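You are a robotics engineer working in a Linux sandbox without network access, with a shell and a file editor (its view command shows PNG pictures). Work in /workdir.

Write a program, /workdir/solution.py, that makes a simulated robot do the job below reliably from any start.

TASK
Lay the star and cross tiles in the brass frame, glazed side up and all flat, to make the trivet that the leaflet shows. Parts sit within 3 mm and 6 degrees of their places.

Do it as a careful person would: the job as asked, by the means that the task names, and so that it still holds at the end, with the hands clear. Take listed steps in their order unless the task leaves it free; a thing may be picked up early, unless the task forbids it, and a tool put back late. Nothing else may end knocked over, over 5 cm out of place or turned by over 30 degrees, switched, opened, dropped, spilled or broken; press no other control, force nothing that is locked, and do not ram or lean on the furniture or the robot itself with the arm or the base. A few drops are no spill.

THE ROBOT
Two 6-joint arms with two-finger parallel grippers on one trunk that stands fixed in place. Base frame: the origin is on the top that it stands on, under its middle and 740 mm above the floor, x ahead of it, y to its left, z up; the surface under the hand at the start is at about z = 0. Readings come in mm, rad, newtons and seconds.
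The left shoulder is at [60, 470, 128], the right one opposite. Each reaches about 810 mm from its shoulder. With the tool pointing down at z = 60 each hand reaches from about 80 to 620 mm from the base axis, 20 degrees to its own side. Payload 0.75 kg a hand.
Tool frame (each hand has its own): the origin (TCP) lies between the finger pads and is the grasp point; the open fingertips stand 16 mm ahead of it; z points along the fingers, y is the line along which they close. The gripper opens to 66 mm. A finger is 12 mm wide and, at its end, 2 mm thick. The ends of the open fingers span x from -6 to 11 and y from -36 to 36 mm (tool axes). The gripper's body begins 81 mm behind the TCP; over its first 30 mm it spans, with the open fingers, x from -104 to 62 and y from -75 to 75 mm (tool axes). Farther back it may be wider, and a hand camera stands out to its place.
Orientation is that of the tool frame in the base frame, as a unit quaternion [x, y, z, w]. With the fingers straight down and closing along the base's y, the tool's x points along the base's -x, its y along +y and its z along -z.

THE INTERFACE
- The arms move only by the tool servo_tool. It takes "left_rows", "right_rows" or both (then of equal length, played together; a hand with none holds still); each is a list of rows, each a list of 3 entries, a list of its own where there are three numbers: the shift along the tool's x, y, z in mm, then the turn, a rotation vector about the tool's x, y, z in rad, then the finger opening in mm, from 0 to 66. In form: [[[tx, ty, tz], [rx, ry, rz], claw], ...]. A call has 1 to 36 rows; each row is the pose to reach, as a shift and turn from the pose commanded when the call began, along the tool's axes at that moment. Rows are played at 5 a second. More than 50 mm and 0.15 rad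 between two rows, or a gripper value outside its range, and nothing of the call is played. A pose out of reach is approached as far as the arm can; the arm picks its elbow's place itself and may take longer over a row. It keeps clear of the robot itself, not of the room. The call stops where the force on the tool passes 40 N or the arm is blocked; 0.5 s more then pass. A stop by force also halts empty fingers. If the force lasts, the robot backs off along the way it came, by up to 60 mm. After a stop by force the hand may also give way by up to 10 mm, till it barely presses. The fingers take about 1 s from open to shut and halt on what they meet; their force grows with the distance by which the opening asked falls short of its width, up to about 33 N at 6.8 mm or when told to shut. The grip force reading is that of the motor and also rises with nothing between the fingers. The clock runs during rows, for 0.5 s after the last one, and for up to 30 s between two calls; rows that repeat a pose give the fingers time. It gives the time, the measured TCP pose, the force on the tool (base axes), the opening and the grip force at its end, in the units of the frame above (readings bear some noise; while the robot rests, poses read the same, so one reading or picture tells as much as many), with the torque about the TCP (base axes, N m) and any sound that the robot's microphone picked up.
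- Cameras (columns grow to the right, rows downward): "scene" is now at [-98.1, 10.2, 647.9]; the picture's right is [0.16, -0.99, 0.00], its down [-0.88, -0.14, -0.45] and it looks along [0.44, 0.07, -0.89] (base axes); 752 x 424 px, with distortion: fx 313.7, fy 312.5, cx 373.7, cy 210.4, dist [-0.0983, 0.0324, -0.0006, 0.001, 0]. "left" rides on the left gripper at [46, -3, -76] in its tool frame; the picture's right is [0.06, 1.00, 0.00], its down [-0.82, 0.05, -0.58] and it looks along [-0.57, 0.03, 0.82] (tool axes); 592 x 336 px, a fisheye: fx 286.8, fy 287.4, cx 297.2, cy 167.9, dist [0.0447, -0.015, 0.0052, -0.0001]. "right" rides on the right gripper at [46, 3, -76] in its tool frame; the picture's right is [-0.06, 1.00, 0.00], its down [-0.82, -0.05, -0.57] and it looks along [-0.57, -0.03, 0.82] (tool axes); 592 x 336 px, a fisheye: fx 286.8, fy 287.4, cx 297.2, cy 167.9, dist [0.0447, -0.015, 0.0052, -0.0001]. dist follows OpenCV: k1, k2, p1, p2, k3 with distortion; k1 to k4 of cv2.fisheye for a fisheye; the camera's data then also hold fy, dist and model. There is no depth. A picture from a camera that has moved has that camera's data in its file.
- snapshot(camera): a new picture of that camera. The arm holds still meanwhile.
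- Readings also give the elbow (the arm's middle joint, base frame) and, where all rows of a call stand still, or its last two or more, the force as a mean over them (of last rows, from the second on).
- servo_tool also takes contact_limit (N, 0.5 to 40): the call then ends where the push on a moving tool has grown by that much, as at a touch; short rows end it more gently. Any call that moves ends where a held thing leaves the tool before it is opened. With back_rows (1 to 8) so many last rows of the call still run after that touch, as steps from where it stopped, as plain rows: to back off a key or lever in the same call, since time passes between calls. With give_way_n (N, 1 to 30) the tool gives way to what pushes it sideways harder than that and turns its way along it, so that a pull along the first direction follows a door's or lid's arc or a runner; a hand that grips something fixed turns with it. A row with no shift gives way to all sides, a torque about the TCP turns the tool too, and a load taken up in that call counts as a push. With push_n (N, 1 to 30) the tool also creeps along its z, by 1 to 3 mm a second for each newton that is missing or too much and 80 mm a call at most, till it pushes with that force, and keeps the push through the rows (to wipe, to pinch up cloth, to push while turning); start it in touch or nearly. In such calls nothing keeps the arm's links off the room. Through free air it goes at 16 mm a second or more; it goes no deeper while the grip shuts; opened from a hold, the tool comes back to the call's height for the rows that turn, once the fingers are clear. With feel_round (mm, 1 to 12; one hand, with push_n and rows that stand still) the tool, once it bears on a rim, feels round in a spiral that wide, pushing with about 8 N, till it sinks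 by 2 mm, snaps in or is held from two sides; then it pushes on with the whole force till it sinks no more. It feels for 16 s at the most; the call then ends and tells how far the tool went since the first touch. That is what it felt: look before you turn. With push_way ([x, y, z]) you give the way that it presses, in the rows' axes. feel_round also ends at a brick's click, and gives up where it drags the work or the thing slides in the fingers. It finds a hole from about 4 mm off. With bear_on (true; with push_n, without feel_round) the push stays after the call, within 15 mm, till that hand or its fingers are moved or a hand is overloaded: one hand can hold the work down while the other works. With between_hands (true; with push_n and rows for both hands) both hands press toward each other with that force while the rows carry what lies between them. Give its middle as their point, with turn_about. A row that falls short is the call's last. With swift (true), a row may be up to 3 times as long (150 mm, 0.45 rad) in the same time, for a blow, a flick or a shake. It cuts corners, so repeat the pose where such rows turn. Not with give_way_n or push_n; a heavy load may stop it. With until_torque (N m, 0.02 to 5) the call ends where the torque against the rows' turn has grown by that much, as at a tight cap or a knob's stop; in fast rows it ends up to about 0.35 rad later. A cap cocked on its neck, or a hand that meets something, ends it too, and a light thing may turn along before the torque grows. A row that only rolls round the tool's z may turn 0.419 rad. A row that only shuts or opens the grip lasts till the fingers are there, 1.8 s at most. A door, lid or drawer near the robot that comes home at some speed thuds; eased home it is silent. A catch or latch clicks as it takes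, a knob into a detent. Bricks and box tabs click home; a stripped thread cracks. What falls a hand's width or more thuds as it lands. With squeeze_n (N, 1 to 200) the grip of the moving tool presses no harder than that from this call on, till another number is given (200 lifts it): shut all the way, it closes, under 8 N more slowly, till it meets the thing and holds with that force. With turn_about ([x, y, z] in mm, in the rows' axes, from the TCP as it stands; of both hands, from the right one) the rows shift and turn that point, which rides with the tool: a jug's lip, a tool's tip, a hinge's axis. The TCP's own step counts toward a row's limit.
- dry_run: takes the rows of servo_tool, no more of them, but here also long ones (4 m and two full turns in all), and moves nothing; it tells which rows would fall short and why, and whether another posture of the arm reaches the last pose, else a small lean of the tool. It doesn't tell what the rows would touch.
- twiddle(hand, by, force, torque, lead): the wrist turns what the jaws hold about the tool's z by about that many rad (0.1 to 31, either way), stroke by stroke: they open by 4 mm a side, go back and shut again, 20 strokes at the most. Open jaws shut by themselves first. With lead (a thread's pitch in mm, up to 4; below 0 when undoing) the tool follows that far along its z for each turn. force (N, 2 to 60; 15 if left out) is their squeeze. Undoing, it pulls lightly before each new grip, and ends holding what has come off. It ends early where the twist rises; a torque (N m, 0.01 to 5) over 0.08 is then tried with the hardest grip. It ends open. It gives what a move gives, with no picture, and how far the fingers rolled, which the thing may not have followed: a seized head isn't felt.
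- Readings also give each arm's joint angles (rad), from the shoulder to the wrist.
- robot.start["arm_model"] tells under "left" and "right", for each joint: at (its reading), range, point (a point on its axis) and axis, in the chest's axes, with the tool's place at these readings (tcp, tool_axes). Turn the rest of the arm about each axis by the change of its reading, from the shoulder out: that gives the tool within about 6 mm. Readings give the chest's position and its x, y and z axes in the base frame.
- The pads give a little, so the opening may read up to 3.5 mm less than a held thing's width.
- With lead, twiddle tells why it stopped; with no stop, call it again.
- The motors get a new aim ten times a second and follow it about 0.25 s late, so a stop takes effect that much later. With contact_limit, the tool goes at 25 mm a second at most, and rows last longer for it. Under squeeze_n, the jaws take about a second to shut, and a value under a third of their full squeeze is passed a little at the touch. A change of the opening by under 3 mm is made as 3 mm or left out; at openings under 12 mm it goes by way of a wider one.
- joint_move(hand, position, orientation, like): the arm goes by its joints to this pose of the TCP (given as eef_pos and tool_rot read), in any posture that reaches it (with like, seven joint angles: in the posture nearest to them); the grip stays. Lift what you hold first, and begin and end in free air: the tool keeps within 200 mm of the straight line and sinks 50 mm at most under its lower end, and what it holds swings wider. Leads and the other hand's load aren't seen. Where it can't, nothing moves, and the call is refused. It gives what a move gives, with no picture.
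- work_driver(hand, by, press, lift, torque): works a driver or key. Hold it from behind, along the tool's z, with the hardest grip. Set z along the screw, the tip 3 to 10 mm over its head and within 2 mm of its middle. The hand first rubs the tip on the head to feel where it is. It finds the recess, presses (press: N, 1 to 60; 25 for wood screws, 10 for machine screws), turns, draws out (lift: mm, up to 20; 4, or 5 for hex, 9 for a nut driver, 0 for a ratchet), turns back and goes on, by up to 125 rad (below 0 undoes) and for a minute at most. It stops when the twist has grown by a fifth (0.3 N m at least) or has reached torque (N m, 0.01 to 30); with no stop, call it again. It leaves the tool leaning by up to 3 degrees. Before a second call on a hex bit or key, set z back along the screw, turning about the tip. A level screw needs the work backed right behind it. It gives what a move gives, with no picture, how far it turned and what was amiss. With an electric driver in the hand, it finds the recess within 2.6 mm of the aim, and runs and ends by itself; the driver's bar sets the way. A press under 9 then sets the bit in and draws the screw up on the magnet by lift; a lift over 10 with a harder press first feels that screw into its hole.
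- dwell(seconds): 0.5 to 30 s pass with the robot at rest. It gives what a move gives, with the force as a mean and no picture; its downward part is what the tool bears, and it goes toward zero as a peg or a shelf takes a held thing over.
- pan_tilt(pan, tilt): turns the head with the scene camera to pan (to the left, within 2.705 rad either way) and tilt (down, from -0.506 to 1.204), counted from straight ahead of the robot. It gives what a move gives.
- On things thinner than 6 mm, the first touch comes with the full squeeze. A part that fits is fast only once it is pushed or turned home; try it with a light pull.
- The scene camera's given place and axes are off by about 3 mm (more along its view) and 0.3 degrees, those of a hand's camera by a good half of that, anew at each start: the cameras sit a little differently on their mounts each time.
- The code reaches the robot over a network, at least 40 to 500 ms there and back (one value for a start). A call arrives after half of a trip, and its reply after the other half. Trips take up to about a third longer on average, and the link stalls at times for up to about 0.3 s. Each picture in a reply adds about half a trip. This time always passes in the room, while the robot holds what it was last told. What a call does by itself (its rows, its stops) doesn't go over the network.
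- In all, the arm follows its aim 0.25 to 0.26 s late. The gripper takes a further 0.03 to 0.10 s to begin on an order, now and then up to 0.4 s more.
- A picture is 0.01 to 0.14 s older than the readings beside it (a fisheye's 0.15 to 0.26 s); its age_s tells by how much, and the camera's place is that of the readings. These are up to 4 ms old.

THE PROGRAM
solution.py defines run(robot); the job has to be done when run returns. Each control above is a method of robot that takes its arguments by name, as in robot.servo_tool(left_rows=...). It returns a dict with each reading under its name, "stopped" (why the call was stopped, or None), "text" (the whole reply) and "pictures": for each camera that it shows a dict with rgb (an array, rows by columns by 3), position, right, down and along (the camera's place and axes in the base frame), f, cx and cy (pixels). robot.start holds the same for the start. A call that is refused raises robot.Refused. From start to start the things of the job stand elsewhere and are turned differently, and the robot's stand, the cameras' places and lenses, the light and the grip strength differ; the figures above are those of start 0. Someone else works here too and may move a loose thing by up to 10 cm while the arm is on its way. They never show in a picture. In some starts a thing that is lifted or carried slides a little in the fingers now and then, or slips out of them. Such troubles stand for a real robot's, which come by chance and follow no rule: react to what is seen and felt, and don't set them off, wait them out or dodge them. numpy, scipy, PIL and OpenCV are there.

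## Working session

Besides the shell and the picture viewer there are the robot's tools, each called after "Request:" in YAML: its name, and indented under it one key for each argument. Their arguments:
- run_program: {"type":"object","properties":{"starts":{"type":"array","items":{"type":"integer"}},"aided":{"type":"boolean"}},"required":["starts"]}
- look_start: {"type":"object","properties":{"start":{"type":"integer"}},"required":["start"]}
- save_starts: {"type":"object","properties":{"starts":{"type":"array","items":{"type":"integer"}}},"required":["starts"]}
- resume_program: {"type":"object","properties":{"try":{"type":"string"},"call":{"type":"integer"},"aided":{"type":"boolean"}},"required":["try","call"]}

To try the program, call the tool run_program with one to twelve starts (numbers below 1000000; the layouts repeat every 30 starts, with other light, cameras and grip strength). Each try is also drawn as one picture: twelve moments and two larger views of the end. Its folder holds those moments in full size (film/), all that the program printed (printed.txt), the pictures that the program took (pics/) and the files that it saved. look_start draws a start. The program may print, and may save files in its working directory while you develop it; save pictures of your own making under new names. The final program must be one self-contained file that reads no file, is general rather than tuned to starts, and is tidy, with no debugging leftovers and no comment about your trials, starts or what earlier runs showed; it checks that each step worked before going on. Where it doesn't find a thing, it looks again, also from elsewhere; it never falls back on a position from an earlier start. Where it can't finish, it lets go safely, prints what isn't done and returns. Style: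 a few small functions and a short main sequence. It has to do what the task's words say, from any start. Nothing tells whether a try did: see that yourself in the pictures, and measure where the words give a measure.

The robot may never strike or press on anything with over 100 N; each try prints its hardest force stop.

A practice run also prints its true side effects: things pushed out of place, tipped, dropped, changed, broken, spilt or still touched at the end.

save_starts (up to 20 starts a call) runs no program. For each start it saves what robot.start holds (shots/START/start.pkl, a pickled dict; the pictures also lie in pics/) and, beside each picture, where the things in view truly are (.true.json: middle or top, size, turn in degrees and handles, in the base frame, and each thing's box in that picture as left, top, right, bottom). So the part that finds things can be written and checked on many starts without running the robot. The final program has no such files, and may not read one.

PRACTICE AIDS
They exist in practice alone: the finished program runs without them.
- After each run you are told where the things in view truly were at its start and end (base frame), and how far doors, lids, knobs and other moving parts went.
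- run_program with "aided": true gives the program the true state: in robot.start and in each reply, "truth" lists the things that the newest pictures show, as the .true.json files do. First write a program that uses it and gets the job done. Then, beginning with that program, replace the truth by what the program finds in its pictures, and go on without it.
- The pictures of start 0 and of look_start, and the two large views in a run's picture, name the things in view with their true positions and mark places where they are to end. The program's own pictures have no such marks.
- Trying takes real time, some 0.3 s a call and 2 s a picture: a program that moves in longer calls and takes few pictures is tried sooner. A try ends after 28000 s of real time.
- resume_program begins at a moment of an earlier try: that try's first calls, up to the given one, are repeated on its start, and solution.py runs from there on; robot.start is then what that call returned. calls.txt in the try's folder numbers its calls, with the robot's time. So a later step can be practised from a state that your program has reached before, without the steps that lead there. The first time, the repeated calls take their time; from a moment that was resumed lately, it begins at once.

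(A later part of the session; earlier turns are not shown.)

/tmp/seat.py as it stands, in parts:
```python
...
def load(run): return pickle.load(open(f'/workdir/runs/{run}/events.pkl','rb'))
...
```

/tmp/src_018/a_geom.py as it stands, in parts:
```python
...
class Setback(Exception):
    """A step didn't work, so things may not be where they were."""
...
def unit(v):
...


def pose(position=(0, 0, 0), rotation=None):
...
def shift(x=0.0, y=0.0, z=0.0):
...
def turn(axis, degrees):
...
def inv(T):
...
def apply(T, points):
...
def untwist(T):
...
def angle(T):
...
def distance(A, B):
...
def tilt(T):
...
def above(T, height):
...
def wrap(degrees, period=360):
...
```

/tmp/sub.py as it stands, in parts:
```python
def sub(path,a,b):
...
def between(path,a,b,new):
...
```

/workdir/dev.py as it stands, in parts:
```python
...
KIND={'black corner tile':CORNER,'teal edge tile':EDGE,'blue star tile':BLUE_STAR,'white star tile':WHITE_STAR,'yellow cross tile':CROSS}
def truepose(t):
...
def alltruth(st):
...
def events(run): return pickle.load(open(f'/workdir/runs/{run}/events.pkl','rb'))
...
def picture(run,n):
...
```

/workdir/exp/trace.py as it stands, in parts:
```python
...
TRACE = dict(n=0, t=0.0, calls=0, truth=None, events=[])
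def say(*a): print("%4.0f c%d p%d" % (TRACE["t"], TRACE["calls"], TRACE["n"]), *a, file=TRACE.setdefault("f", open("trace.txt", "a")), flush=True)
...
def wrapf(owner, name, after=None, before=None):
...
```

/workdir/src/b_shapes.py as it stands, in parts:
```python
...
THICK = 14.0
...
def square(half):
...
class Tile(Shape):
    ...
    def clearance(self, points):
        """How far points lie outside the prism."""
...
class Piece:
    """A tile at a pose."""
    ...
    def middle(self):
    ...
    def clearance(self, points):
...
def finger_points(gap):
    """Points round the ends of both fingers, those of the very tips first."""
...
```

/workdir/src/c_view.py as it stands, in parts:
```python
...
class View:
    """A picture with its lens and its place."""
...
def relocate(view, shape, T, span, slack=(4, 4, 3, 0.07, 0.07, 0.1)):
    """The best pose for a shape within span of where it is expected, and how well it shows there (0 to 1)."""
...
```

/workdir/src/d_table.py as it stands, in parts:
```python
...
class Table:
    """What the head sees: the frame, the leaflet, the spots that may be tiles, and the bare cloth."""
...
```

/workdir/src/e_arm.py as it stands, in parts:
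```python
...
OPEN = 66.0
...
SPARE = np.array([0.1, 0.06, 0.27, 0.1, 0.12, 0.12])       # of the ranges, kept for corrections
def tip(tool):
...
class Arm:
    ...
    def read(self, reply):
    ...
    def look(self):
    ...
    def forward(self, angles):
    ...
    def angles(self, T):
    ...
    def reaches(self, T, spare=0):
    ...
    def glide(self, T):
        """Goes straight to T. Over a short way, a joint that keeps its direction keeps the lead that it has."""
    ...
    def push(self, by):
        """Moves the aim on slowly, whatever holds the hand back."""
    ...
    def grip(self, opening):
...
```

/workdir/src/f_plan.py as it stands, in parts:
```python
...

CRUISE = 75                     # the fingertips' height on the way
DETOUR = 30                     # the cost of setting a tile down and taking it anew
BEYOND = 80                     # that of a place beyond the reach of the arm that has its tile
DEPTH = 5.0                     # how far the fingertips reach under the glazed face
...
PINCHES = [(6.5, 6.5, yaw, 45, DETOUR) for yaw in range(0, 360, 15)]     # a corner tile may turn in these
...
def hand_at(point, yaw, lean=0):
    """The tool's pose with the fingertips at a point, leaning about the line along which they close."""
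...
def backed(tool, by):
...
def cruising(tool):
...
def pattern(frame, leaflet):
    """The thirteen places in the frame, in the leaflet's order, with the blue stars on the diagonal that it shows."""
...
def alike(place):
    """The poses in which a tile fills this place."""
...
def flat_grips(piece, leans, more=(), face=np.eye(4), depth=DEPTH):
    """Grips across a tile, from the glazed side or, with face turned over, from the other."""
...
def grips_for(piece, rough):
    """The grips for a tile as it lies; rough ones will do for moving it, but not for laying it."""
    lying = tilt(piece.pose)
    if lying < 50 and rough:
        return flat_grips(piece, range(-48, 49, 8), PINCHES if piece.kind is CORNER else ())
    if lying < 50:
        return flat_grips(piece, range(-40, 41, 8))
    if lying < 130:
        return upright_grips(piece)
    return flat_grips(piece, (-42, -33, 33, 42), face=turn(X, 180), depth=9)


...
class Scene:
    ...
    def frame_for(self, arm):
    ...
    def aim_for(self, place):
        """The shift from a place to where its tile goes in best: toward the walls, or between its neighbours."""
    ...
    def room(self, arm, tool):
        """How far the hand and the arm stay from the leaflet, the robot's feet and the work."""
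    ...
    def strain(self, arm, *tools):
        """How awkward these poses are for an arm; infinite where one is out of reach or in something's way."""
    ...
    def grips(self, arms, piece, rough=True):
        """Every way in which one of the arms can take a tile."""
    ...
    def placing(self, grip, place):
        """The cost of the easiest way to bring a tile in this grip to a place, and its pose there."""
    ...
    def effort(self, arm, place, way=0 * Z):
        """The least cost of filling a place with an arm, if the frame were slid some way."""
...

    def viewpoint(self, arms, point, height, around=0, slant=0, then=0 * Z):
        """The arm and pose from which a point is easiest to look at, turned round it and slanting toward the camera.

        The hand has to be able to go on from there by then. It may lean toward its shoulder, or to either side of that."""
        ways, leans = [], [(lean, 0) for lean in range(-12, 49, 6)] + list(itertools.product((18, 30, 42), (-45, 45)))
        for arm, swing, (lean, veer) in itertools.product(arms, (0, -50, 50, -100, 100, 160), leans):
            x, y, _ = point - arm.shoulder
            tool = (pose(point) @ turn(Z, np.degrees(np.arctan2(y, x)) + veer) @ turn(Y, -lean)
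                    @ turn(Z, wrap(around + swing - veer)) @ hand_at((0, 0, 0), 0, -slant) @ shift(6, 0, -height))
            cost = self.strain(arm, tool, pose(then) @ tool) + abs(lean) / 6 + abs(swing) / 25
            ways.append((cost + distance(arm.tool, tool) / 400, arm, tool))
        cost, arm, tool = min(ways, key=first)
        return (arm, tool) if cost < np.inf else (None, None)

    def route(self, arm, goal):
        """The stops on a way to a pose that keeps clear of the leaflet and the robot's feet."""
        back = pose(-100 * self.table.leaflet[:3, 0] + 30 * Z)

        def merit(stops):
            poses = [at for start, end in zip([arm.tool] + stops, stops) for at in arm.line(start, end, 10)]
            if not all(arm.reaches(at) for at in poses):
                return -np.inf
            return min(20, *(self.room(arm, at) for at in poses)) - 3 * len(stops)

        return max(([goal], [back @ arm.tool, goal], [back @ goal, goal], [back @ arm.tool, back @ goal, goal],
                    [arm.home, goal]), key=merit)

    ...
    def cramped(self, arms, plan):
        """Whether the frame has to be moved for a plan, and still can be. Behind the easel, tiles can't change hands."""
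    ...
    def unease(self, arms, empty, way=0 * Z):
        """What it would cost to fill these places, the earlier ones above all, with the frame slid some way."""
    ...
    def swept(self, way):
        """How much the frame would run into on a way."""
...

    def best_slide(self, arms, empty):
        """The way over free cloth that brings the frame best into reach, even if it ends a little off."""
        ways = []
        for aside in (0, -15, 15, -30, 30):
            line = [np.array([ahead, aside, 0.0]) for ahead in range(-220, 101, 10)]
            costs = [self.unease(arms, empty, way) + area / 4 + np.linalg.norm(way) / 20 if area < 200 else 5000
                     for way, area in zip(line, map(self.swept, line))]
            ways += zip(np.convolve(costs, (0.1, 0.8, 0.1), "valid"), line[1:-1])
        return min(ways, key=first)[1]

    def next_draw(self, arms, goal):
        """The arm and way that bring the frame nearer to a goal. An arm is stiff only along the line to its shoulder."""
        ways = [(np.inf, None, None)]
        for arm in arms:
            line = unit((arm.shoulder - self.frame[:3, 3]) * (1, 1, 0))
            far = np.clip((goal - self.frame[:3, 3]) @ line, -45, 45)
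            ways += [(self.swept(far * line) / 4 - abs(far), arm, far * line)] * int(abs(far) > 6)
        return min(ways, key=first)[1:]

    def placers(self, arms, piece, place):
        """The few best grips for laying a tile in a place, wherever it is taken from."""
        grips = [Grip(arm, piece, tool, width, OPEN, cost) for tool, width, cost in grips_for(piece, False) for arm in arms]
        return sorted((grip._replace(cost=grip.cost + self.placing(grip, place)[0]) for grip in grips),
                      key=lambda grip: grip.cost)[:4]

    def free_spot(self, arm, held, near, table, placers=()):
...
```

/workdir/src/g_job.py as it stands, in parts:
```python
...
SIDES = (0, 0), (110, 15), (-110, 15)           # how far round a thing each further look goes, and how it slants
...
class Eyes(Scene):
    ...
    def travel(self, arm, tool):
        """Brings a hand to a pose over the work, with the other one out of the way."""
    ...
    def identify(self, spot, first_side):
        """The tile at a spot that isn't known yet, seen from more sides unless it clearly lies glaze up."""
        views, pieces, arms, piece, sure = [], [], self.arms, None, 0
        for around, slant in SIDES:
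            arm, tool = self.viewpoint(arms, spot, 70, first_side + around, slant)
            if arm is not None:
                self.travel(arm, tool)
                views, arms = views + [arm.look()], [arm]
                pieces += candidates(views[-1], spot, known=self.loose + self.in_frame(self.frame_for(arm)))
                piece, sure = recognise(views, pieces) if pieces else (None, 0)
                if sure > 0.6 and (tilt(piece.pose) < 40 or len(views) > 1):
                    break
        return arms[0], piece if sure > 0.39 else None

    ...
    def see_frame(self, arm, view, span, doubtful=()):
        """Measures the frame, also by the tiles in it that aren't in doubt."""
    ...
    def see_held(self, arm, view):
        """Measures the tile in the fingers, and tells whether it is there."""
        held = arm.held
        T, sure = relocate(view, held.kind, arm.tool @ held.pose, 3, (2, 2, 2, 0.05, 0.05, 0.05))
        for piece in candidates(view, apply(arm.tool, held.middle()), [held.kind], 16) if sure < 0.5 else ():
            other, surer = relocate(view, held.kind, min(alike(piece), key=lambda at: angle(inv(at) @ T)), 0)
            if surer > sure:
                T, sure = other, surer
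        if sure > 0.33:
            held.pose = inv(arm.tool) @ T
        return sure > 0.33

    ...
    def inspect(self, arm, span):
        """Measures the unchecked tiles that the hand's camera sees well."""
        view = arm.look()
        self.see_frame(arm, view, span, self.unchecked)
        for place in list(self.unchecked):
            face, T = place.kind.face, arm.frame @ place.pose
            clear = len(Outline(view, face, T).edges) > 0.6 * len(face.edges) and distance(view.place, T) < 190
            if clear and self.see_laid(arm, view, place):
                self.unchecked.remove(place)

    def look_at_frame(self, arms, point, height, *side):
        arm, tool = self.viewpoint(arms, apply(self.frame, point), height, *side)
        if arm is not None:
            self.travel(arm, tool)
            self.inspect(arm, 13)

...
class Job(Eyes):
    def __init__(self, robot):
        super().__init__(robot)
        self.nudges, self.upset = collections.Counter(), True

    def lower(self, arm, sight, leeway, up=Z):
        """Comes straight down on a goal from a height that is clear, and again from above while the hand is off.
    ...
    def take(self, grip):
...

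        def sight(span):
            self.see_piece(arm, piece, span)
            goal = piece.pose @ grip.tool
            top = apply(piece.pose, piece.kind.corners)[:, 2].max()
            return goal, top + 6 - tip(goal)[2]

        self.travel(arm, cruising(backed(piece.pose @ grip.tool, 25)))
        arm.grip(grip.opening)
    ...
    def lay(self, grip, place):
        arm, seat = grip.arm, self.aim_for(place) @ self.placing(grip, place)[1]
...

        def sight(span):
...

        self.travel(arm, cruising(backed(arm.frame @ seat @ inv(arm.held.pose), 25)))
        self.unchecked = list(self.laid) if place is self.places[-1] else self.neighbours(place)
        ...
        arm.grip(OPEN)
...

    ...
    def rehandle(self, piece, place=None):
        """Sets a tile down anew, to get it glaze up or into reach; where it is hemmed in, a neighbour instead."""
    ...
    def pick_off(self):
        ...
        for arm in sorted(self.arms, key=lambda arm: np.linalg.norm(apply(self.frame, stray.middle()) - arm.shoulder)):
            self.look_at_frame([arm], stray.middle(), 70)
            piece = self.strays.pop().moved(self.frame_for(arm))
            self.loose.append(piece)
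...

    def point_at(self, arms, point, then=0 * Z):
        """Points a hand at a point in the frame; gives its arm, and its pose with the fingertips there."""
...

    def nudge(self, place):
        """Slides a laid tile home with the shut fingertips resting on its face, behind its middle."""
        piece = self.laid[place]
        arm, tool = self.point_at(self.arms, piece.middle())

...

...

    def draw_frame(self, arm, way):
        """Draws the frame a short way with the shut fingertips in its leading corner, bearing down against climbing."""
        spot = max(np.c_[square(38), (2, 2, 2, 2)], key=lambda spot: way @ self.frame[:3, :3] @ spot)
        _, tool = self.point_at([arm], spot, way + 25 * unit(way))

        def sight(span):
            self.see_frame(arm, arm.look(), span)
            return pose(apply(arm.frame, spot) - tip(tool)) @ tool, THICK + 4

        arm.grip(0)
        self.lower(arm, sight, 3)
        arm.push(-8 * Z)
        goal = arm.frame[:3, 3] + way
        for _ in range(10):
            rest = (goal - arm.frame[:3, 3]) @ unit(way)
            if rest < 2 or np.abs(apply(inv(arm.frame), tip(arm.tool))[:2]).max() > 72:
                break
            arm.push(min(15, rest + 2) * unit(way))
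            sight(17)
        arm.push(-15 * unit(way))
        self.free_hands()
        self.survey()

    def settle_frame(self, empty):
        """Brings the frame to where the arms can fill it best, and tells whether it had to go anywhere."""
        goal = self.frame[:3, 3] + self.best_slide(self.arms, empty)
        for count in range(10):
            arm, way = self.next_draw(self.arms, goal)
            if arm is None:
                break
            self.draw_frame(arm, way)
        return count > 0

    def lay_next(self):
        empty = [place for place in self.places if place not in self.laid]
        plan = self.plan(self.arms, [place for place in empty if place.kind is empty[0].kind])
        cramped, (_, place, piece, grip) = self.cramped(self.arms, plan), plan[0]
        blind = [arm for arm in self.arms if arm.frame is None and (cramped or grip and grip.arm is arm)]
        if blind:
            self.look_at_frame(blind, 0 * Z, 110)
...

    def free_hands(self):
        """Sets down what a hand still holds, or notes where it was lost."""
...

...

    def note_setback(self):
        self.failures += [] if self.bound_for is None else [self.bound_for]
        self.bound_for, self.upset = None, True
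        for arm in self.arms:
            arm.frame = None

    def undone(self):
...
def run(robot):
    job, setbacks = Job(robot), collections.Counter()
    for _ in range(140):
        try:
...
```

```bash
cd /workdir && export OMP_NUM_THREADS=1 OPENBLAS_NUM_THREADS=1 && grep -E "recog" runs/026_start12/trace.txt | cut -c1-150 | head -18; grep -E "recog" runs/026_start27/trace.txt | cut -c1-150 | head -22; cat > /tmp/r12.py <<'E'
exec(open('/workdir/dev.py').read())
class R: pass
np.set_printoptions(precision=2)
r=R(); r.start=pickle.load(open(f'shots/12/start.pkl','rb'))
j=Job(r); j.table=Table(View(picture('026_start12',1))); j.frame=shift(470,-13,9); j.places=pattern(j.table.frame,j.table.leaflet)
E=[e for e in events('026_start12') if e['kind']=='recog' and e['shape']=='blue star' and e['T'][1,3]>0]
p=Piece(BLUE_STAR,E[0]['T']); print(untwist(p.pose),tilt(p.pose),p.pose[:3,2]); j.loose=[p]
a=j.arms[0]; ground = apply(p.pose, p.kind.corners)[:, 2].min()
for tool,w,c in flat_grips(p,range(-72,73,8)):
    at=p.pose@tool
    ts=(at,cruising(backed(at,25)))
    if a.reaches(at):
        pts=apply(at,finger_points(min(OPEN,w+14)))
        print('rel %4.0f abs %4.0f dir %4.0f'%(180-tilt(tool),180-tilt(at),np.degrees(np.arctan2(-at[1,2],-at[0,2]))),a.angles(at),[int(a.reaches(t,SPARE)) for t in ts],[round(j.room(a,t)) for t in ts],'%.1f %.1f'%(p.clearance(pts).min()+1,pts[:,2].min()-ground))
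E
python3 /tmp/r12.py
```

```text
  30 c12 p2   recog 1 [ 620. -420.   13.] ('blue star', array([ 613.6, -420. ,   16.4]), 2) share 0.83 0.1s
  43 c15 p3   recog 1 [622. 392.  13.] ('white star', array([617.9, 386.1,  14.1]), 13) share 0.82 0.1s
  50 c17 p4   recog 1 [680. 124.  13.] ('blue star', array([677. , 117.3,  16. ]), 11) share 0.69 0.1s
  64 c20 p5   recog 1 [ 620. -304.   13.] ('white star', array([ 609.8, -302.4,   16.5]), 1) share 0.83 0.1s
  69 c22 p6   recog 1 [ 608. -198.   13.] ('cross', array([ 610.5, -204.2,   17. ]), 1) share 0.78 0.1s
  83 c25 p7   recog 1 [628. 254.  13.] ('edge', array([631. , 244.8,  17.4]), 1) share 0.93 0.1s
  96 c28 p8   recog 1 [ 454. -328.   13.] ('edge', array([ 444.3, -325.9,   14.4]), 2) share 0.84 0.1s
 101 c30 p9   recog 1 [ 470. -404.   13.] ('corner', array([ 468. , -414.4,   14. ]), 4) share 0.92 0.1s
 107 c32 p10   recog 1 [ 532. -252.   13.] ('corner', array([ 525.2, -251. ,   13.9]), 4) share 0.67 0.1s
 120 c35 p11   recog 1 [584. 128.  13.] ('corner', array([587.8, 115.6,  16.2]), 1) share 0.63 0.1s
 127 c37 p12   recog 1 [432. 380.  13.] ('edge', array([437.3, 380.5,   9.7]), 29) share 0.64 0.1s
 140 c40 p13   recog 1 [ 440. -172.   13.] ('edge', array([ 439.5, -164.8,    9.4]), 22) share 0.82 0.1s
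 153 c43 p14   recog 1 [434. 134.  13.] ('corner', array([422.2, 144. ,   2.3]), 6) share 0.62 0.1s
1083 c415 p155   recog 1 [530.8 435.9  10. ] ('edge', array([529.8, 439.5,   5.9]), 2) share 0.70 0.1s
1136 c437 p161   recog 1 [516. 458.  13.] ('corner', array([532.9, 497.9,  16.8]), 77) share 0.11 0.1s
1144 c439 p162   recog 2 [516. 458.  13.] ('corner', array([536.8, 495.4,  27.3]), 82) share 0.13 0.4s
1158 c442 p163   recog 3 [516. 458.  13.] ('edge', array([530.8, 498. ,   2.9]), 98) share 0.58 0.8s
1465 c573 p217   recog 1 [444.9 471.1  10. ] ('edge', array([446.7, 472.2,   6.1]), 2) share 0.72 0.1s
  29 c12 p2   recog 1 [636. 140.  13.] ('blue star', array([633.7, 138.5,  12.7]), 5) share 0.79 0.1s
  43 c15 p3   recog 1 [ 646. -444.   13.] ('blue star', array([ 646.5, -444.8,   18. ]), 2) share 0.84 0.1s
  56 c18 p4   recog 1 [618. 338.  13.] ('white star', array([607.7, 336.8,  14.3]), 4) share 0.81 0.1s
  69 c21 p5   recog 1 [ 496. -166.   13.] ('edge', array([ 498.6, -159.6,   14.6]), 2) share 0.69 0.1s
  74 c23 p6   recog 1 [ 506. -302.   13.] ('edge', array([ 509.7, -303.3,   15.3]), 3) share 0.75 0.1s
  79 c25 p7   recog 1 [ 410. -386.   13.] ('white star', array([ 436.5, -411.2,   17.5]), 2) share 0.82 0.1s
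  85 c27 p8   recog 1 [ 674. -340.   13.] ('cross', array([ 676.7, -340. ,   15.9]), 11) share 0.80 0.1s
  99 c30 p9   recog 1 [618. 248.  13.] ('edge', array([619.9, 242.7,  13.4]), 4) share 0.82 0.1s
 104 c32 p10   recog 1 [422. 262.  13.] ('edge', array([427.4, 269.8,  15.1]), 92) share 0.43 0.1s
 112 c34 p11   recog 2 [422. 262.  13.] ('edge', array([431.4, 267.8,  20. ]), 92) share 0.46 0.3s
 126 c37 p12   recog 3 [422. 262.  13.] ('edge', array([423.3, 271.3,  11.8]), 92) share 0.52 0.8s
 134 c39 p13   recog 1 [530. 184.  13.] ('corner', array([545.8, 182.5,  14.5]), 5) share 0.65 0.1s
 147 c42 p14   recog 1 [ 440. -220.   13.] ('corner', array([ 449.1, -227.2,   11.2]), 32) share 0.75 0.1s
 152 c44 p15   recog 1 [ 416. -364.   13.] ('corner', array([ 423.5, -381.6,    9.5]), 175) share 0.16 0.1s
 160 c46 p16   recog 2 [ 416. -364.   13.] ('corner', array([ 418.8, -401.2,    8.3]), 172) share 0.25 0.4s
 174 c49 p17   recog 3 [ 416. -364.   13.] ('edge', array([ 435. , -390.7,   19.2]), 170) share 0.27 1.0s
 193 c54 p19   recog 1 [422. 200.  13.] ('corner', array([420.6, 193.6,  10.3]), 90) share 0.43 0.1s
 201 c56 p20   recog 2 [422. 200.  13.] ('corner', array([423.4, 191.7,  18.3]), 89) share 0.54 0.4s
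 215 c59 p21   recog 3 [422. 200.  13.] ('corner', array([416.8, 196.7,   9.9]), 90) share 0.54 0.8s
 229 c62 p22   recog 1 [ 434. -294.   13.] ('corner', array([ 432.9, -300. ,    1.4]), 92) share 0.38 0.1s
 237 c64 p23   recog 2 [ 434. -294.   13.] ('corner', array([ 432.5, -302. ,   -2.6]), 92) share 0.62 0.4s
 316 c98 p33   recog 1 [339.5 420.3  10. ] ('edge', array([342.9, 412.8,   4.4]), 5) share 0.70 0.1s
[677.01 117.29  15.97   0.03   0.19   0.22] 11.058162542047263 [ 0.19 -0.01  0.98]
rel   48 abs   42 dir  116 [-0.38  1.15  0.49 -0.57  1.   -2.44] [0, 0] [-13, 44] 5.3 6.5
rel   56 abs   50 dir  118 [-0.37  1.03  0.8  -0.81  0.77 -2.19] [1, 1] [-32, 24] 5.3 6.3
rel   64 abs   58 dir  120 [-0.36  0.99  0.97 -1.13  0.64 -1.87] [1, 1] [-52, 4] 5.3 6.2
rel   72 abs   66 dir  121 [-0.35  0.98  1.08 -1.51  0.61 -1.5 ] [1, 1] [-70, -15] 5.5 6.1
rel   48 abs   37 dir  168 [-0.59  1.05  0.64  0.3   0.86  2.59] [0, 1] [7, 64] 5.3 11.1
rel   56 abs   45 dir  169 [-0.6   0.96  0.89  0.51  0.61  2.38] [1, 1] [-13, 44] 5.3 10.8
rel   64 abs   53 dir  169 [-0.62  0.92  1.05  0.89  0.44  2.01] [1, 1] [-32, 24] 5.3 10.6
rel   72 abs   61 dir  169 [-0.63  0.91  1.16  1.45  0.39  1.45] [1, 1] [-52, 4] 5.5 10.5
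rel   72 abs   66 dir  121 [-0.35  0.98  1.05 -1.48  0.61  1.61] [1, 1] [-26, 29] 5.7 6.1
rel   64 abs   58 dir  120 [-0.36  0.99  0.93 -1.1   0.65  1.24] [1, 1] [-11, 45] 5.6 6.2
rel   56 abs   50 dir  118 [-0.37  1.05  0.75 -0.78  0.79  0.92] [1, 1] [4, 60] 5.5 6.3
rel   72 abs   61 dir  169 [-0.63  0.91  1.14  1.4   0.39 -1.64] [1, 1] [-9, 47] 5.7 10.5
rel   64 abs   53 dir  169 [-0.62  0.92  1.02  0.84  0.46 -1.09] [1, 1] [7, 63] 5.6 10.6
rel   56 abs   45 dir  169 [-0.6   0.97  0.85  0.49  0.64 -0.73] [1, 1] [22, 78] 5.5 10.8
rel   48 abs   37 dir  168 [-0.58  1.09  0.55  0.29  0.91 -0.53] [0, 0] [37, 93] 5.5 11.1
```

```bash
cd /workdir && n=$(grep -n "LAY 7" runs/026_start27/trace.txt | head -1 | cut -d: -f1); sed -n "$((n-8)),$((n+40))p" runs/026_start27/trace.txt | cut -c1-170
```

```text
2296 c894 p338   miss [ 1.4 -1.2] release 4.5 drift [-2.5 -1.4  0. ]
2298 c895 p338   grip 0 gap 7.4 force 33.7
2301 c896 p338   glide r 58 to [ 496.7 -183.2   75. ] err [-0.8  0.1 -2.6] [0.  0.1 0.3] F [ 0.4  0.4 -3.8]
2301 c897 p339   reloc edge share 0.50 len 763 moved [-1.   0.3  1. ] [-1.2  0.1  0.2] 0.1s
2301 c897 p339   reloc edge share 0.81 len 328 moved [ 0.2 -0.1  0.5] [ 0.5 -1.7 -0.2] 0.0s
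2301 c897 p339   reloc edge share 0.50 len 763 moved [ 0. -0.  0.] [-0.1 -0.   0. ] 0.0s
2301 c897 p339   reloc edge share 0.52 len 710 moved [ 0.2 -0.1  0.3] [-0.4 -1.8 -0.2] 0.0s
2301 c897 p339   reloc edge share 0.51 len 749 moved [-0.1 -0.1  0. ] [-1.   0.6  0.1] 0.0s
2301 c897 p339 LAY 7 held off [-0.6 -1.4 10.4] [  0.8 169.   -6.4]
2312 c899 p339 STOPPED stopped in row 5 (right hand): the arm was blocked (hand on something outside); the commanded pose is now the measured one
2312 c899 p339 SETBACK the right arm didn't get there: stopped in row 5 (right hand): the arm was blocked (hand on something outside); the commanded pose is now the measu
2313 c900 p339   glide l 0 to [294.  469.1 270.7] err [-0.5  0.6  3.4] [ 0.  -0.5  0.1] F [ 1.3 -0.1  1.2]
2314 c901 p339   grip 66.0 gap 65.8 force 0.1
2316 c902 p339   grip 0 gap 7.4 force 32.6
2318 c904 p339   glide r 0 to [ 447.2 -165.5  106.2] err [ 0.1  0.3 -0.5] [ 0.1 -0.6  0.4] F [-1.   1.9  7.1]
2320 c906 p340   free spot 70.1 0.9s
2320 c906 p340 SET DOWN [ 388.  -500.     4.8] lean 18 tile tilt 175
2330 c907 p340   glide r 353 to [ 388. -500.   75.] err [2.  0.3 0.2] [-0.1 -0.2 -0.1] F [ 4.5  0.  -0.2]
2330 c908 p341   reloc edge share 0.78 len 363 moved [ 1.6  0.3 -1.8] [-0.6 -0.6  0. ] 0.1s
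2334 c909 p341   glide r 61 to [ 388.  -500.    14.4] err [1.5 0.2 0.8] [ 0.  -0.5  0. ] F [0.7 0.4 1.7]
2336 c910 p341   push [-0. -0. -3.] moved [ 0.1  0.1 -2.1] F [ 1.4 -1.   5.4]
2337 c911 p341   push [-0. -0. -3.] moved [ 0.5  0.1 -2.9] F [ 2.5 -0.3  5.4]
2339 c912 p341   push [-0. -0. -3.] moved [ 0.4 -0.2 -2. ] F [1.4 1.2 5. ]
2340 c913 p341   push [-0. -0. -3.] moved [ 0.1  0.2 -3.3] F [2.5 1.9 6.9]
2342 c914 p341   push [-0. -0. -3.] moved [ 0.4 -0.1 -0.9] F [ 1.2  1.  13. ]
2345 c915 p341   grip 23.4 gap 23.5 force 0.1
2347 c916 p341   glide r 25 to [ 398.3 -499.6   28.1] err [ 1.  -1.   0.4] [ 0.  -0.1  0.1] F [-1.2  0.4 -2.4]
2350 c917 p341   grip 66.0 gap 66.0 force 0.0
2353 c918 p341   glide r 45 to [ 404.5 -500.9   75. ] err [ 0.2 -0.3  0.1] [-0.  -0.2  0. ] F [ 0.7  0.5 -2.9]
2355 c919 p341   glide r 5 to [ 400.1 -500.9   75. ] err [ 0.7  0.1 -1.3] [ 0.  -0.2  0.1] F [ 4.5 -0.3  0.1]
2356 c920 p341   grip 66.0 gap 66.0 force 0.1
2361 c921 p341   glide r 231 to [ 296.6 -470.   274. ] err [-2.3 -0.4 -4.7] [-0.   0.8 -0.1] F [ 0.6 -0.3 -2. ]
2362 c923 p342 SURVEY frame [480.   0.   9.] h-5.0 t0.0 leaflet [349.   70.5   0. ] h180.0 t0.0 loose 5 2.4s
2362 c923 p342   TRUE [('brass', [487, -2], -5), ('brown', [553, -306], 82), ('red f', [555, 235], 90)]
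2370 c924 p342   glide r 207 to [ 369.1 -508.8   80. ] err [0.9 0.8 0.4] [-0.  -0.5  0.2] F [ 0.1 -0.1  2.1]
2370 c925 p343   recog 1 [ 375.1 -509.5   10. ] ('edge', array([ 376.3, -513.8,    6.4]), 3) share 0.83 0.1s
2370 c925 p343   PLAN [(22, 7, 'r')]
2377 c926 p343   glide r 475 to [446.5 -37.4 107. ] err [ 0.8 -0.1 -0.5] [ 0.  -0.  -0.1] F [-2.8 -4.6 -0.4]
2377 c927 p344   reloc frame share 0.70 len 2498 moved [9.  5.9 5.4] [ 1.5 -1.3 -1.2] 1.2s
2377 c927 p344   PLAN [(22, 7, 'r')]
2377 c927 p344 TAKE right edge [ 376.3 -513.8    6.4] tilt 3 lean 32 w 8.7 open 22.7 cost 17.2
2385 c928 p344   glide r 464 to [ 405.4 -502.    75. ] err [-2.7  0.   7.2] [-0.  -1.   0.2] F [-4.2  0.6 -0.1]
2387 c929 p344   grip 22.7 gap 22.6 force 0.1
2387 c930 p345   reloc edge share 0.89 len 648 moved [-1.  -0.3 -3.1] [ 0.1 -0.8  0.5] 0.6s
2391 c931 p345   glide r 52 to [ 392.  -502.7   31.7] err [ 1.6 -0.6 -0.5] [-0.3 -0.3 -0.1] F [1.1 0.6 1.3]
2391 c932 p346   reloc edge share 0.87 len 907 moved [-1.6  2.  -0.3] [0.3 0.9 0.2] 0.2s
2394 c933 p346   glide r 15 to [ 389.7 -499.6   16.9] err [-0.7 -0.9  0.9] [ 0.1  0.  -0.1] F [0.6 0.6 1.3]
2394 c934 p347   reloc edge share 0.84 len 984 moved [-0.8  0.3  0.1] [-0.1 -0.3  0. ] 0.2s
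2394 c934 p347   miss [ 0.7 11.8] release 4.5 drift [-3.4  3.5  0. ]
```

```bash
cd /workdir && cp -r src old_src_026 && cat exp/sub.py && cat > /tmp/e1.py <<'E'
exec(open('/workdir/exp/sub.py').read())
sub('f_plan.py','return flat_grips(piece, range(-48, 49, 8), PINCHES','return flat_grips(piece, range(-64, 65, 8), PINCHES')
s=open('/workdir/src/f_plan.py').read()
a=s.index('    def viewpoint('); b=s.index('    def route(')
s=s[:a]+'''    def viewpoint(self, points, height, around=0, slant=0, touching=()):
        """The arm and pose for looking at a point, given for each arm, turned round it and slanting toward the camera.

        The fingertips have to be able to go on to each of touching, counted from the point."""
        ways, leans = [], [(lean, 0) for lean in range(-12, 49, 6)] + list(itertools.product((18, 30, 42), (-45, 45)))
        for (arm, point), swing, (lean, veer) in itertools.product(points.items(), (0, -50, 50, -100, 100, 160), leans):
            x, y, _ = point - arm.shoulder
            there = (pose(point) @ turn(Z, np.degrees(np.arctan2(y, x)) + veer) @ turn(Y, -lean)
                     @ turn(Z, wrap(around + swing - veer)) @ hand_at((0, 0, 0), 0, -slant) @ shift(6))
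            tool = backed(there, height)
            cost = self.strain(arm, *(pose(way) @ there for way in touching), tool) + abs(lean) / 6 + abs(swing) / 25
            ways.append((cost + distance(arm.tool, tool) / 400, arm, tool))
        cost, arm, tool = min(ways, key=first)
        return (arm, tool) if cost < np.inf else (None, None)

    def frame_view(self, arms, point, height, *side, touching=()):
        return self.viewpoint({arm: apply(self.frame_for(arm), point) for arm in arms}, height, *side, touching=touching)

'''+s[b:]
a=s.index('    def best_slide('); b=s.index('    def placers(')
s=s[:a]+'''    def best_slide(self, arms, empty):
        """The way over free cloth that brings the frame best into reach, even if it ends a little off."""
        ways = np.dstack(np.meshgrid(np.arange(-220.0, 101, 10), np.arange(-60, 61, 10), 0))
        costs = np.array([[self.unease(arms, empty, way) + area / 2 if area < 400 else 1500
                           for way, area in zip(line, map(self.swept, line))] for line in ways])
        costs = cv2.GaussianBlur(costs.astype(float), (3, 3), 0.5) + np.linalg.norm(ways, axis=2) / 4 + 15 * ways.any(2)
        return ways.reshape(-1, 3)[costs.argmin()]

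    def hook(self, way):
        """Where in the frame the fingertips come down to draw it some way, and where they go from there."""
        spot = max(np.c_[square(38), (2, 2, 2, 2)], key=lambda spot: way @ self.frame[:3, :3] @ spot)
        return spot, (0 * Z, way + 25 * unit(way))

    def next_draw(self, arms, slide):
        """The arm and way for the next part of a slide, if any. An arm is stiff only along the line to its shoulder."""
        draws = [(np.linalg.norm(slide), None)]
        for arm, most in itertools.product(arms, (36, 12)):
            line = unit((arm.shoulder - self.frame[:3, 3]) * (1, 1, 0))
            way = np.clip(slide @ line, -most, most) * line
            spot, touching = self.hook(way)
            if np.linalg.norm(way) > 5 and self.frame_view([arm], spot, 60, touching=touching)[0]:
                draws.append((np.linalg.norm(slide - way) + self.swept(way) / 20, (arm, way)))
        return min(draws, key=first)[1]

'''+s[b:]
open('/workdir/src/f_plan.py','w').write(s)

sub('g_job.py','arm, tool = self.viewpoint(arms, spot, 70, first_side + around, slant)','arm, tool = self.viewpoint(dict.fromkeys(arms, spot), 70, first_side + around, slant)')
s=open('/workdir/src/g_job.py').read()
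a=s.index('    def look_at_frame('); b=s.index('        self.unchecked.remove(place)\n        self.hints.append(apply(self.frame, self.laid.pop')
s=s[:a]+'''    def overlook(self, arms):
        """Lets one of these arms see the whole frame."""
        arm, tool = self.frame_view(arms, 0 * Z, 110)
        if arm is None:
            raise Setback("the frame is out of reach")
        self.travel(arm, tool)
        self.inspect(arm, 13)

    def point_at(self, arms, point, height, *side, touching=()):
        """Points a hand at a point in the frame, after a look at the whole if need be; gives its arm and pose."""
        arm, tool = self.frame_view(arms, point, height, *side, touching=touching)
        if arm is not None and arm.frame is None:
            self.overlook([arm])
            arm, tool = self.frame_view([arm], point, height, *side, touching=touching)
        if arm is None:
            raise Setback("a part of the frame is out of reach")
        self.travel(arm, tool)
        return arm, tool

    def check(self, place):
        """Looks for a laid tile from several sides, and counts it as missing if it isn't there."""
        for side in SIDES:
            if self.frame_view(self.arms, self.laid[place].middle(), 60, *side)[0]:
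                self.inspect(self.point_at(self.arms, self.laid[place].middle(), 60, *side)[0], 13)
            if place not in self.unchecked:
                return
'''+s[b:]
a=s.index('    def point_at(self, arms, point, then'); b=s.index('    def nudge(')
s=s[:a]+s[b:]
a=s.index('    def draw_frame('); b=s.index('    def free_hands(')
s=s[:a]+'''    def draw_frame(self, arm, way):
        """Draws the frame a short way with the shut fingertips in its leading corner, till they begin to climb."""
        spot, touching = self.hook(way)
        _, tool = self.point_at([arm], spot, 60, touching=touching)

        def sight(span):
            self.see_frame(arm, arm.look(), span)
            return pose(apply(arm.frame, spot) - tip(tool)) @ tool, THICK + 4

        arm.grip(0)
        self.lower(arm, sight, 3)
        arm.push(-8 * Z)
        goal, floor = apply(arm.frame, spot * (1.6, 1.6, 1)) + way, tip(arm.tool)[2]
        for _ in range(10):
            rest = (goal - tip(arm.tool)) @ unit(way)
            if rest < 2 or tip(arm.tool)[2] > floor + 6:
                break
            arm.push(min(12, rest + 2) * unit(way))
        arm.push(-15 * unit(way))
        self.start_afresh()

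    def lay_next(self):
        empty = [place for place in self.places if place not in self.laid]
        plan = self.plan(self.arms, [place for place in empty if place.kind is empty[0].kind])
        self.shifting, (_, place, piece, grip) = self.shifting or self.cramped(self.arms, plan), plan[0]
        blind = [arm for arm in self.arms if arm.frame is None and (self.shifting or grip and grip.arm is arm)]
        if blind:
            return self.overlook(blind)
        draw = self.shifting and self.next_draw(self.arms, self.best_slide(self.arms, empty))
        self.shifting = bool(draw)
        if draw:
            self.draw_frame(*draw)
        elif grip is None:
            self.rehandle(piece, place)
        else:
            self.take(grip)
            self.lay(grip, place)

'''+s[b:]
open('/workdir/src/g_job.py','w').write(s)
sub('g_job.py','self.nudges, self.upset = collections.Counter(), True','''self.nudges, self.upset = collections.Counter(), True
        self.shifting = False                   # whether the frame is being brought into reach''')
sub('g_job.py','''    def note_setback(self):
        self.failures += [] if self.bound_for is None else [self.bound_for]
        self.bound_for, self.upset = None, True
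        for arm in self.arms:
            arm.frame = None
''','''    def start_afresh(self):
        self.bound_for, self.upset = None, True
        for arm in self.arms:
            arm.frame = None

    def note_setback(self):
        self.failures += [] if self.bound_for is None else [self.bound_for]
        self.start_afresh()
''')
sub('g_job.py','            self.look_at_frame([arm], stray.middle(), 70)\n','            self.inspect(self.point_at([arm], stray.middle(), 70)[0], 13)\n')
sub('g_job.py','arm, tool = self.point_at(self.arms, piece.middle())','arm, tool = self.point_at(self.arms, piece.middle(), 60, touching=[0 * Z])')
sub('g_job.py','''            other, surer = relocate(view, held.kind, min(alike(piece), key=lambda at: angle(inv(at) @ T)), 0)
            if surer > sure:
''','''            other, surer = relocate(view, held.kind, min(alike(piece), key=lambda at: angle(inv(at) @ T)), 0)
            if surer > sure and merit(view, held.kind, other) > merit(view, held.kind, T) and angle(inv(other) @ T) < 120:
''')
sub('g_job.py','''        def sight(span):
            view = arm.look()
            if not self.see_held(arm, view):
                raise Setback(f"the {place.kind.name} tile has slipped")
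            self.see_frame(arm, view, span)
            seated = arm.frame @ seat @ inv(arm.held.pose)
''','''        def seating():
            if angle(grip.tool @ arm.held.pose) > 25:
                raise Setback(f"the {place.kind.name} tile has turned in the fingers")
            return arm.frame @ seat @ inv(arm.held.pose)

        def sight(span):
            view = arm.look()
            if not self.see_held(arm, view):
                raise Setback(f"the {place.kind.name} tile has slipped")
            self.see_frame(arm, view, span)
            seated = seating()
''')
sub('g_job.py','self.travel(arm, cruising(backed(arm.frame @ seat @ inv(arm.held.pose), 25)))','self.travel(arm, cruising(backed(seating(), 25)))')
sub('g_job.py','for _ in range(140):','for _ in range(180):')
E
python3 /tmp/e1.py && python3 build.py && python3 lint.py; grep -n "look_at_frame\|settle_frame\|then" src/*.py exp/trace.py; cat src/a_geom.py | sed -n 1,90p
```

```text
def sub(path,a,b):
    path='/workdir/src/'+path; s=open(path).read(); assert s.count(a)==1,(path,a,s.count(a)); open(path,'w').write(s.replace(a,b))
def between(path,a,b,new):
    path='/workdir/src/'+path; s=open(path).read(); i=s.index(a); j=s.index(b,i) if b else len(s); open(path,'w').write(s[:i]+new+s[j:])
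1671 lines
undefined set()
attrs set()
unused []
long [754]
import collections
import contextlib
import copy
import functools
import itertools

import cv2
import numpy as np
from scipy.spatial.transform import Rotation
from scipy.stats import siegelslopes

X, Y, Z = np.eye(3)


class Setback(Exception):
    """A step didn't work, so things may not be where they were."""


# ---------------------------------------------------------------- poses (4 x 4, mm)

def unit(v):
    return v / (np.linalg.norm(v, axis=-1, keepdims=True) + 1e-9)


def pose(position=(0, 0, 0), rotation=None):
    T = np.eye(4)
    T[:3, 3] = position
    if rotation is not None:
        T[:3, :3] = rotation
    return T


def shift(x=0.0, y=0.0, z=0.0):
    return pose((x, y, z))


def turn(axis, degrees):
    c, s = np.cos(np.radians(degrees)), np.sin(np.radians(degrees))
    x, y, z = axis
    skew = np.array([[0, -z, y], [z, 0, -x], [-y, x, 0]])
    return pose(rotation=c * np.eye(3) + s * skew + (1 - c) * np.outer(axis, axis))


def inv(T):
    return pose(-T[:3, :3].T @ T[:3, 3], T[:3, :3].T)


def apply(T, points):
    return points @ T[:3, :3].T + T[:3, 3]


def rotvec(T):
    return cv2.Rodrigues(np.ascontiguousarray(T[:3, :3]))[0].ravel()


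def twist(step):
    """The pose for a shift and a rotation vector."""
    return pose(step[:3], cv2.Rodrigues(np.array(step[3:], float))[0])


def untwist(T):
    return np.r_[T[:3, 3], rotvec(T)]


def angle(T):
    return np.degrees(np.arccos(np.clip((np.trace(T[:3, :3]) - 1) / 2, -1, 1)))


def distance(A, B):
    return np.linalg.norm(A[:3, 3] - B[:3, 3])


def tilt(T):
    return np.degrees(np.arccos(np.clip(T[2, 2], -1, 1)))


def heading(T):
    return np.degrees(np.arctan2(T[1, 0] - T[0, 1], T[0, 0] + T[1, 1]))


def above(T, height):
    return shift(z=height) @ T


def wrap(degrees, period=360):
    return (degrees + period / 2) % period - period / 2
```

```bash
cd /workdir && export OMP_NUM_THREADS=1 OPENBLAS_NUM_THREADS=1 && cat > /tmp/e2.py <<'E'
exec(open('/workdir/exp/sub.py').read())
between('g_job.py','    def point_at(','        self.unchecked.remove(place)\n        self.hints.append(apply(self.frame, self.laid.pop','''    def point_at(self, arms, point, *side, touching=()):
        """Points a hand at a point in the frame, after a look at the whole if need be; gives its arm and pose."""
        arm, tool = self.frame_view(arms, point, NEAR, *side, touching=touching)
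        if arm is not None and arm.frame is None:
            self.overlook([arm])
            arm, tool = self.frame_view([arm], point, NEAR, *side, touching=touching)
        if arm is None:
            raise Setback("a part of the frame is out of reach")
        self.travel(arm, tool)
        return arm, tool

    def look_into(self, arms, point, *side):
        if self.frame_view(arms, point, NEAR, *side)[0]:
            self.inspect(self.point_at(arms, point, *side)[0], 13)

    def check(self, place):
        """Looks for a laid tile from several sides, and counts it as missing if it isn't there."""
        for side in SIDES:
            self.look_into(self.arms, self.laid[place].middle(), *side)
            if place not in self.unchecked:
                return
''')
sub('g_job.py','            self.inspect(self.point_at([arm], stray.middle(), 70)[0], 13)\n','            self.look_into([arm], stray.middle())\n')
sub('g_job.py','piece.middle(), 60, touching','piece.middle(), touching')
sub('g_job.py','self.point_at([arm], spot, 60, touching','self.point_at([arm], spot, touching')
sub('f_plan.py','self.frame_view([arm], spot, 60, touching','self.frame_view([arm], spot, NEAR, touching')
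sub('f_plan.py',"CRUISE = 75                     # the fingertips' height on the way\n","CRUISE = 75                     # the fingertips' height on the way\nNEAR = 60                       # how far they stay back for a close look\n")
E
python3 /tmp/e2.py; python3 build.py; python3 lint.py; sed -n 754p solution.py
cat > /tmp/r7.py <<'E'
exec(open('/workdir/dev.py').read())
class R: pass
np.set_printoptions(precision=0)
for st in (int(sys.argv[1]),):
    r=R(); r.start=pickle.load(open(f'shots/{st}/start.pkl','rb'))
    j=Job(r); j.table=Table(View(picture(f'018_start{st}',1))); j.frame=shift(8)@j.table.frame; j.places=pattern(j.frame,j.table.leaflet)
    j.loose=[Piece(KIND[x['name']],truepose(x)) for x in alltruth(st) if x['name'] in KIND]
    plan=j.plan(j.arms,j.places[:4]); print([round(p[0]) for p in plan],j.cramped(j.arms,plan))
    t=time.time(); way=j.best_slide(j.arms,j.places); print(st,way,time.time()-t)
    print(*[' '.join('%2d'%c if c<99 else ' -' for c in [j.effort(a,p,way) for p in j.places])+' |' for a in j.arms])
    goal=j.frame[:3,3]+way
    for k in range(12):
        d=j.next_draw(j.arms,goal-j.frame[:3,3])
        if d is None: break
        arm,way=d; spot,touching=j.hook(way)
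        a, tool = j.frame_view([arm], spot, NEAR, touching=touching)
        print('  ',arm.name,way,j.swept(way),a and (tip(tool),round(180-tilt(tool))))
        j.frame=pose(way)@j.frame
    print(j.frame[:3,3],goal)
    print([(p.kind.name[:4],len(list(j.grips(j.arms,p,False))),len(list(j.grips(j.arms,p)))) for p in j.loose])
    print([[a and a.name[0] for a in [j.frame_view(j.arms,p.middle(),NEAR,*s)[0] for s in SIDES]+[j.frame_view(j.arms,p.middle(),NEAR,touching=[0*Z])[0]]] for p in j.places])
E
python3 /tmp/r7.py 12 & python3 /tmp/r7.py 27 > /tmp/o27; wait; cat /tmp/o27
```

```text
1675 lines
undefined set()
attrs set()
unused []
long [754]
        return [pose(start[:3, 3] + share * (end[:3, 3] - start[:3, 3]), self.forward(first + share * (last - first))[:3, :3])
[6, 11, 16, 80] True
12 [-70.  10.   0.] 95.83101677894592
 6  2  -  -  3  - 16 16  6 31 47  9 19 |  -  -  3  9 19 10  3  - 49 11  6 35 21 |
   left [-25.  26.   0.] 3 (array([477.,  16.,  67.]), 18)
   right [-25. -26.   0.] 54 (array([476., -69.,  67.]), 18)
   left [-13.  16.   0.] 54 (array([441.,  22.,  68.]), 18)
   right [-6. -6.  0.] 49 (array([436., -75.,  68.]), 18)
[469. -21.   9.] [468. -20.   9.]
[('corn', 30, 273), ('edge', 23, 23), ('blue', 44, 48), ('corn', 13, 125), ('edge', 5, 5), ('whit', 31, 34), ('corn', 30, 218), ('edge', 24, 24), ('blue', 0, 2), ('corn', 4, 42), ('edge', 37, 39), ('whit', 40, 44), ('cros', 11, 13)]
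[['l', 'l', 'l', 'l'], ['l', 'r', 'l', 'l'], ['r', 'r', 'r', 'r'], ['r', 'r', 'r', 'r'], ['l', 'l', 'l', 'l'], ['r', 'r', 'r', 'r'], ['r', 'r', 'r', 'r'], ['r', 'r', 'r', 'l'], ['l', 'r', 'l', 'l'], ['r', 'r', 'r', 'r'], ['r', 'r', 'r', 'r'], ['l', 'r', 'l', 'l'], ['r', 'r', 'r', 'r']]
[14, 44, 80, 80] True
27 [-160.   10.    0.] 110.78078579902649
10  2 11  -  9  7  -  -  7 48 21 21 19 | 19  -  2  3 11  -  2 10 30  8  4 30 14 |
   right [-28. -22.   0.] 0 (array([566., -64.,  60.]), 30)
   left [-26.  24.   0.] 0 (array([560.,  35.,  56.]), 36)
   right [-27. -24.   0.] 0 (array([521., -55.,  66.]), 18)
   left [-25.  26.   0.] 0 (array([511.,  34.,  60.]), 30)
   right [-25. -24.   0.] 0 (array([482., -60.,  67.]), 18)
   left [-24.  27.   0.] 7 (array([483.,  34.,  67.]), 18)
[486. -10.   9.] [482.  -8.   9.]
[('corn', 34, 217), ('edge', 35, 36), ('blue', 32, 37), ('corn', 20, 140), ('edge', 35, 35), ('whit', 75, 84), ('corn', 34, 214), ('edge', 23, 23), ('blue', 7, 9), ('corn', 13, 155), ('edge', 3, 3), ('whit', 38, 42), ('cros', 9, 11)]
[['l', 'l', 'l', 'l'], ['l', 'l', 'l', 'l'], ['r', 'r', 'r', 'r'], ['r', 'r', 'r', 'r'], ['l', 'l', 'l', 'l'], ['l', 'r', 'l', 'r'], ['r', 'r', 'r', 'r'], ['r', 'r', 'r', 'r'], ['l', 'l', 'l', 'l'], ['r', 'r', 'r', 'r'], ['r', 'r', 'r', 'r'], ['l', 'l', 'l', 'l'], ['r', 'r', 'l', 'r']]
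```

```bash
cd /workdir && export OMP_NUM_THREADS=1 OPENBLAS_NUM_THREADS=1 && cat > /tmp/e3.py <<'E'
exec(open('/workdir/exp/sub.py').read())
sub('e_arm.py','''        return [pose(start[:3, 3] + share * (end[:3, 3] - start[:3, 3]), self.forward(first + share * (last - first))[:3, :3])
                for share in shares]''','''        return [pose(start[:3, 3] + share * (end - start)[:3, 3], self.forward(first + share * (last - first))[:3, :3])
                for share in shares]''')
sub('g_job.py','''        draw = self.shifting and self.next_draw(self.arms, self.best_slide(self.arms, empty))
''','''        outer = [place for place in empty if place.kind.folds == 1]
        draw = self.shifting and self.next_draw(self.arms, self.best_slide(self.arms, outer))
''')
E
python3 /tmp/e3.py
cat > exp/drop.py <<'E'

# ---- experiment: lose tiles over the frame
CAP = 3800
_lay = Job.lay
DROPS = {}
def lay_dropping(self, grip, place):
    arm = grip.arm
    if "at" not in DROPS:
        rng = np.random.default_rng(int(abs(self.robot.start["left_eef_pos"][0] * 1000 + self.robot.start["right_eef_pos"][1] * 77)))
        DROPS.update(rng=rng, at=[] if self.table.leaflet[0, 0] < 0 else [int(rng.integers(2, 7)), int(rng.integers(7, 10)), int(rng.integers(10, 13))])
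    if len(self.laid) in DROPS["at"]:
        DROPS["at"].remove(len(self.laid)); rng = DROPS["rng"]
        seat = self.aim_for(place) @ self.placing(grip, place)[1]
        tool = arm.frame @ seat @ inv(arm.held.pose)
        self.travel(arm, cruising(backed(tool, 25)))
        low = rng.random() < 0.35
        if low: arm.glide(above(tool, 24))
        else: arm.glide(shift(*rng.normal(size=2) * 14) @ arm.tool)
        say("DROP", place.kind.name, self.places.index(place), "low" if low else "high", tip(arm.tool))
        arm.grip(min(OPEN, arm.gap + 12))
        raise Setback("test drop")
    return _lay(self, grip, place)
Job.lay = lay_dropping
def inframe(): 
    F = next((t for t in TRACE["truth"] or [] if "frame" in t["name"]), None)
    return F and [(t["name"][:7], [round(v) for v in t["centre"]]) for t in TRACE["truth"] if "tile" in t["name"] and np.hypot(*np.subtract(t["centre"], F["centre"])[:2]) < 150 and abs(t["centre"][2] - 16) > 1.5]
wrapf(Eyes, "survey", lambda r, p, dt, j: j.table.leaflet[0, 0] > 0 and say("  ODD", inframe()))
E
sed -i 's/^wrapf(Scene, "best_slide".*/wrapf(Scene, "best_slide", lambda r, p, dt, j, arms, empty: say("SLIDE", r, "unease %.0f -> %.0f" % (j.unease(arms, empty), j.unease(arms, empty, r)), [j.frame_for(a)[:2, 3].round().tolist() for a in arms], "%.0fs" % dt))/' exp/trace.py
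python3 build.py && python3 lint.py && python3 build.py exp/trace.py exp/drop.py && python3 -c "import solution" && sed -i 's/j.best_slide(j.arms,j.places)/j.best_slide(j.arms,j.places[:8])/' /tmp/r7.py && (python3 /tmp/r7.py 12 | head -3 & python3 /tmp/r7.py 27 > /tmp/o27; wait; head -3 /tmp/o27)
```

```text
1676 lines
undefined set()
attrs set()
unused []
long []
1782 lines
[6, 11, 16, 80] True
12 [-70.  10.   0.] 46.30164670944214
 6  2  -  -  3  - 16 16  6 31 47  9 19 |  -  -  3  9 19 10  3  - 49 11  6 35 21 |
[14, 44, 80, 80] True
27 [-150.   10.    0.] 52.430490255355835
11  3 11  -  8  8  -  -  9  - 22 21 20 | 15 16  3  4 12 12  2 10 31  9  4 30 20 |
```

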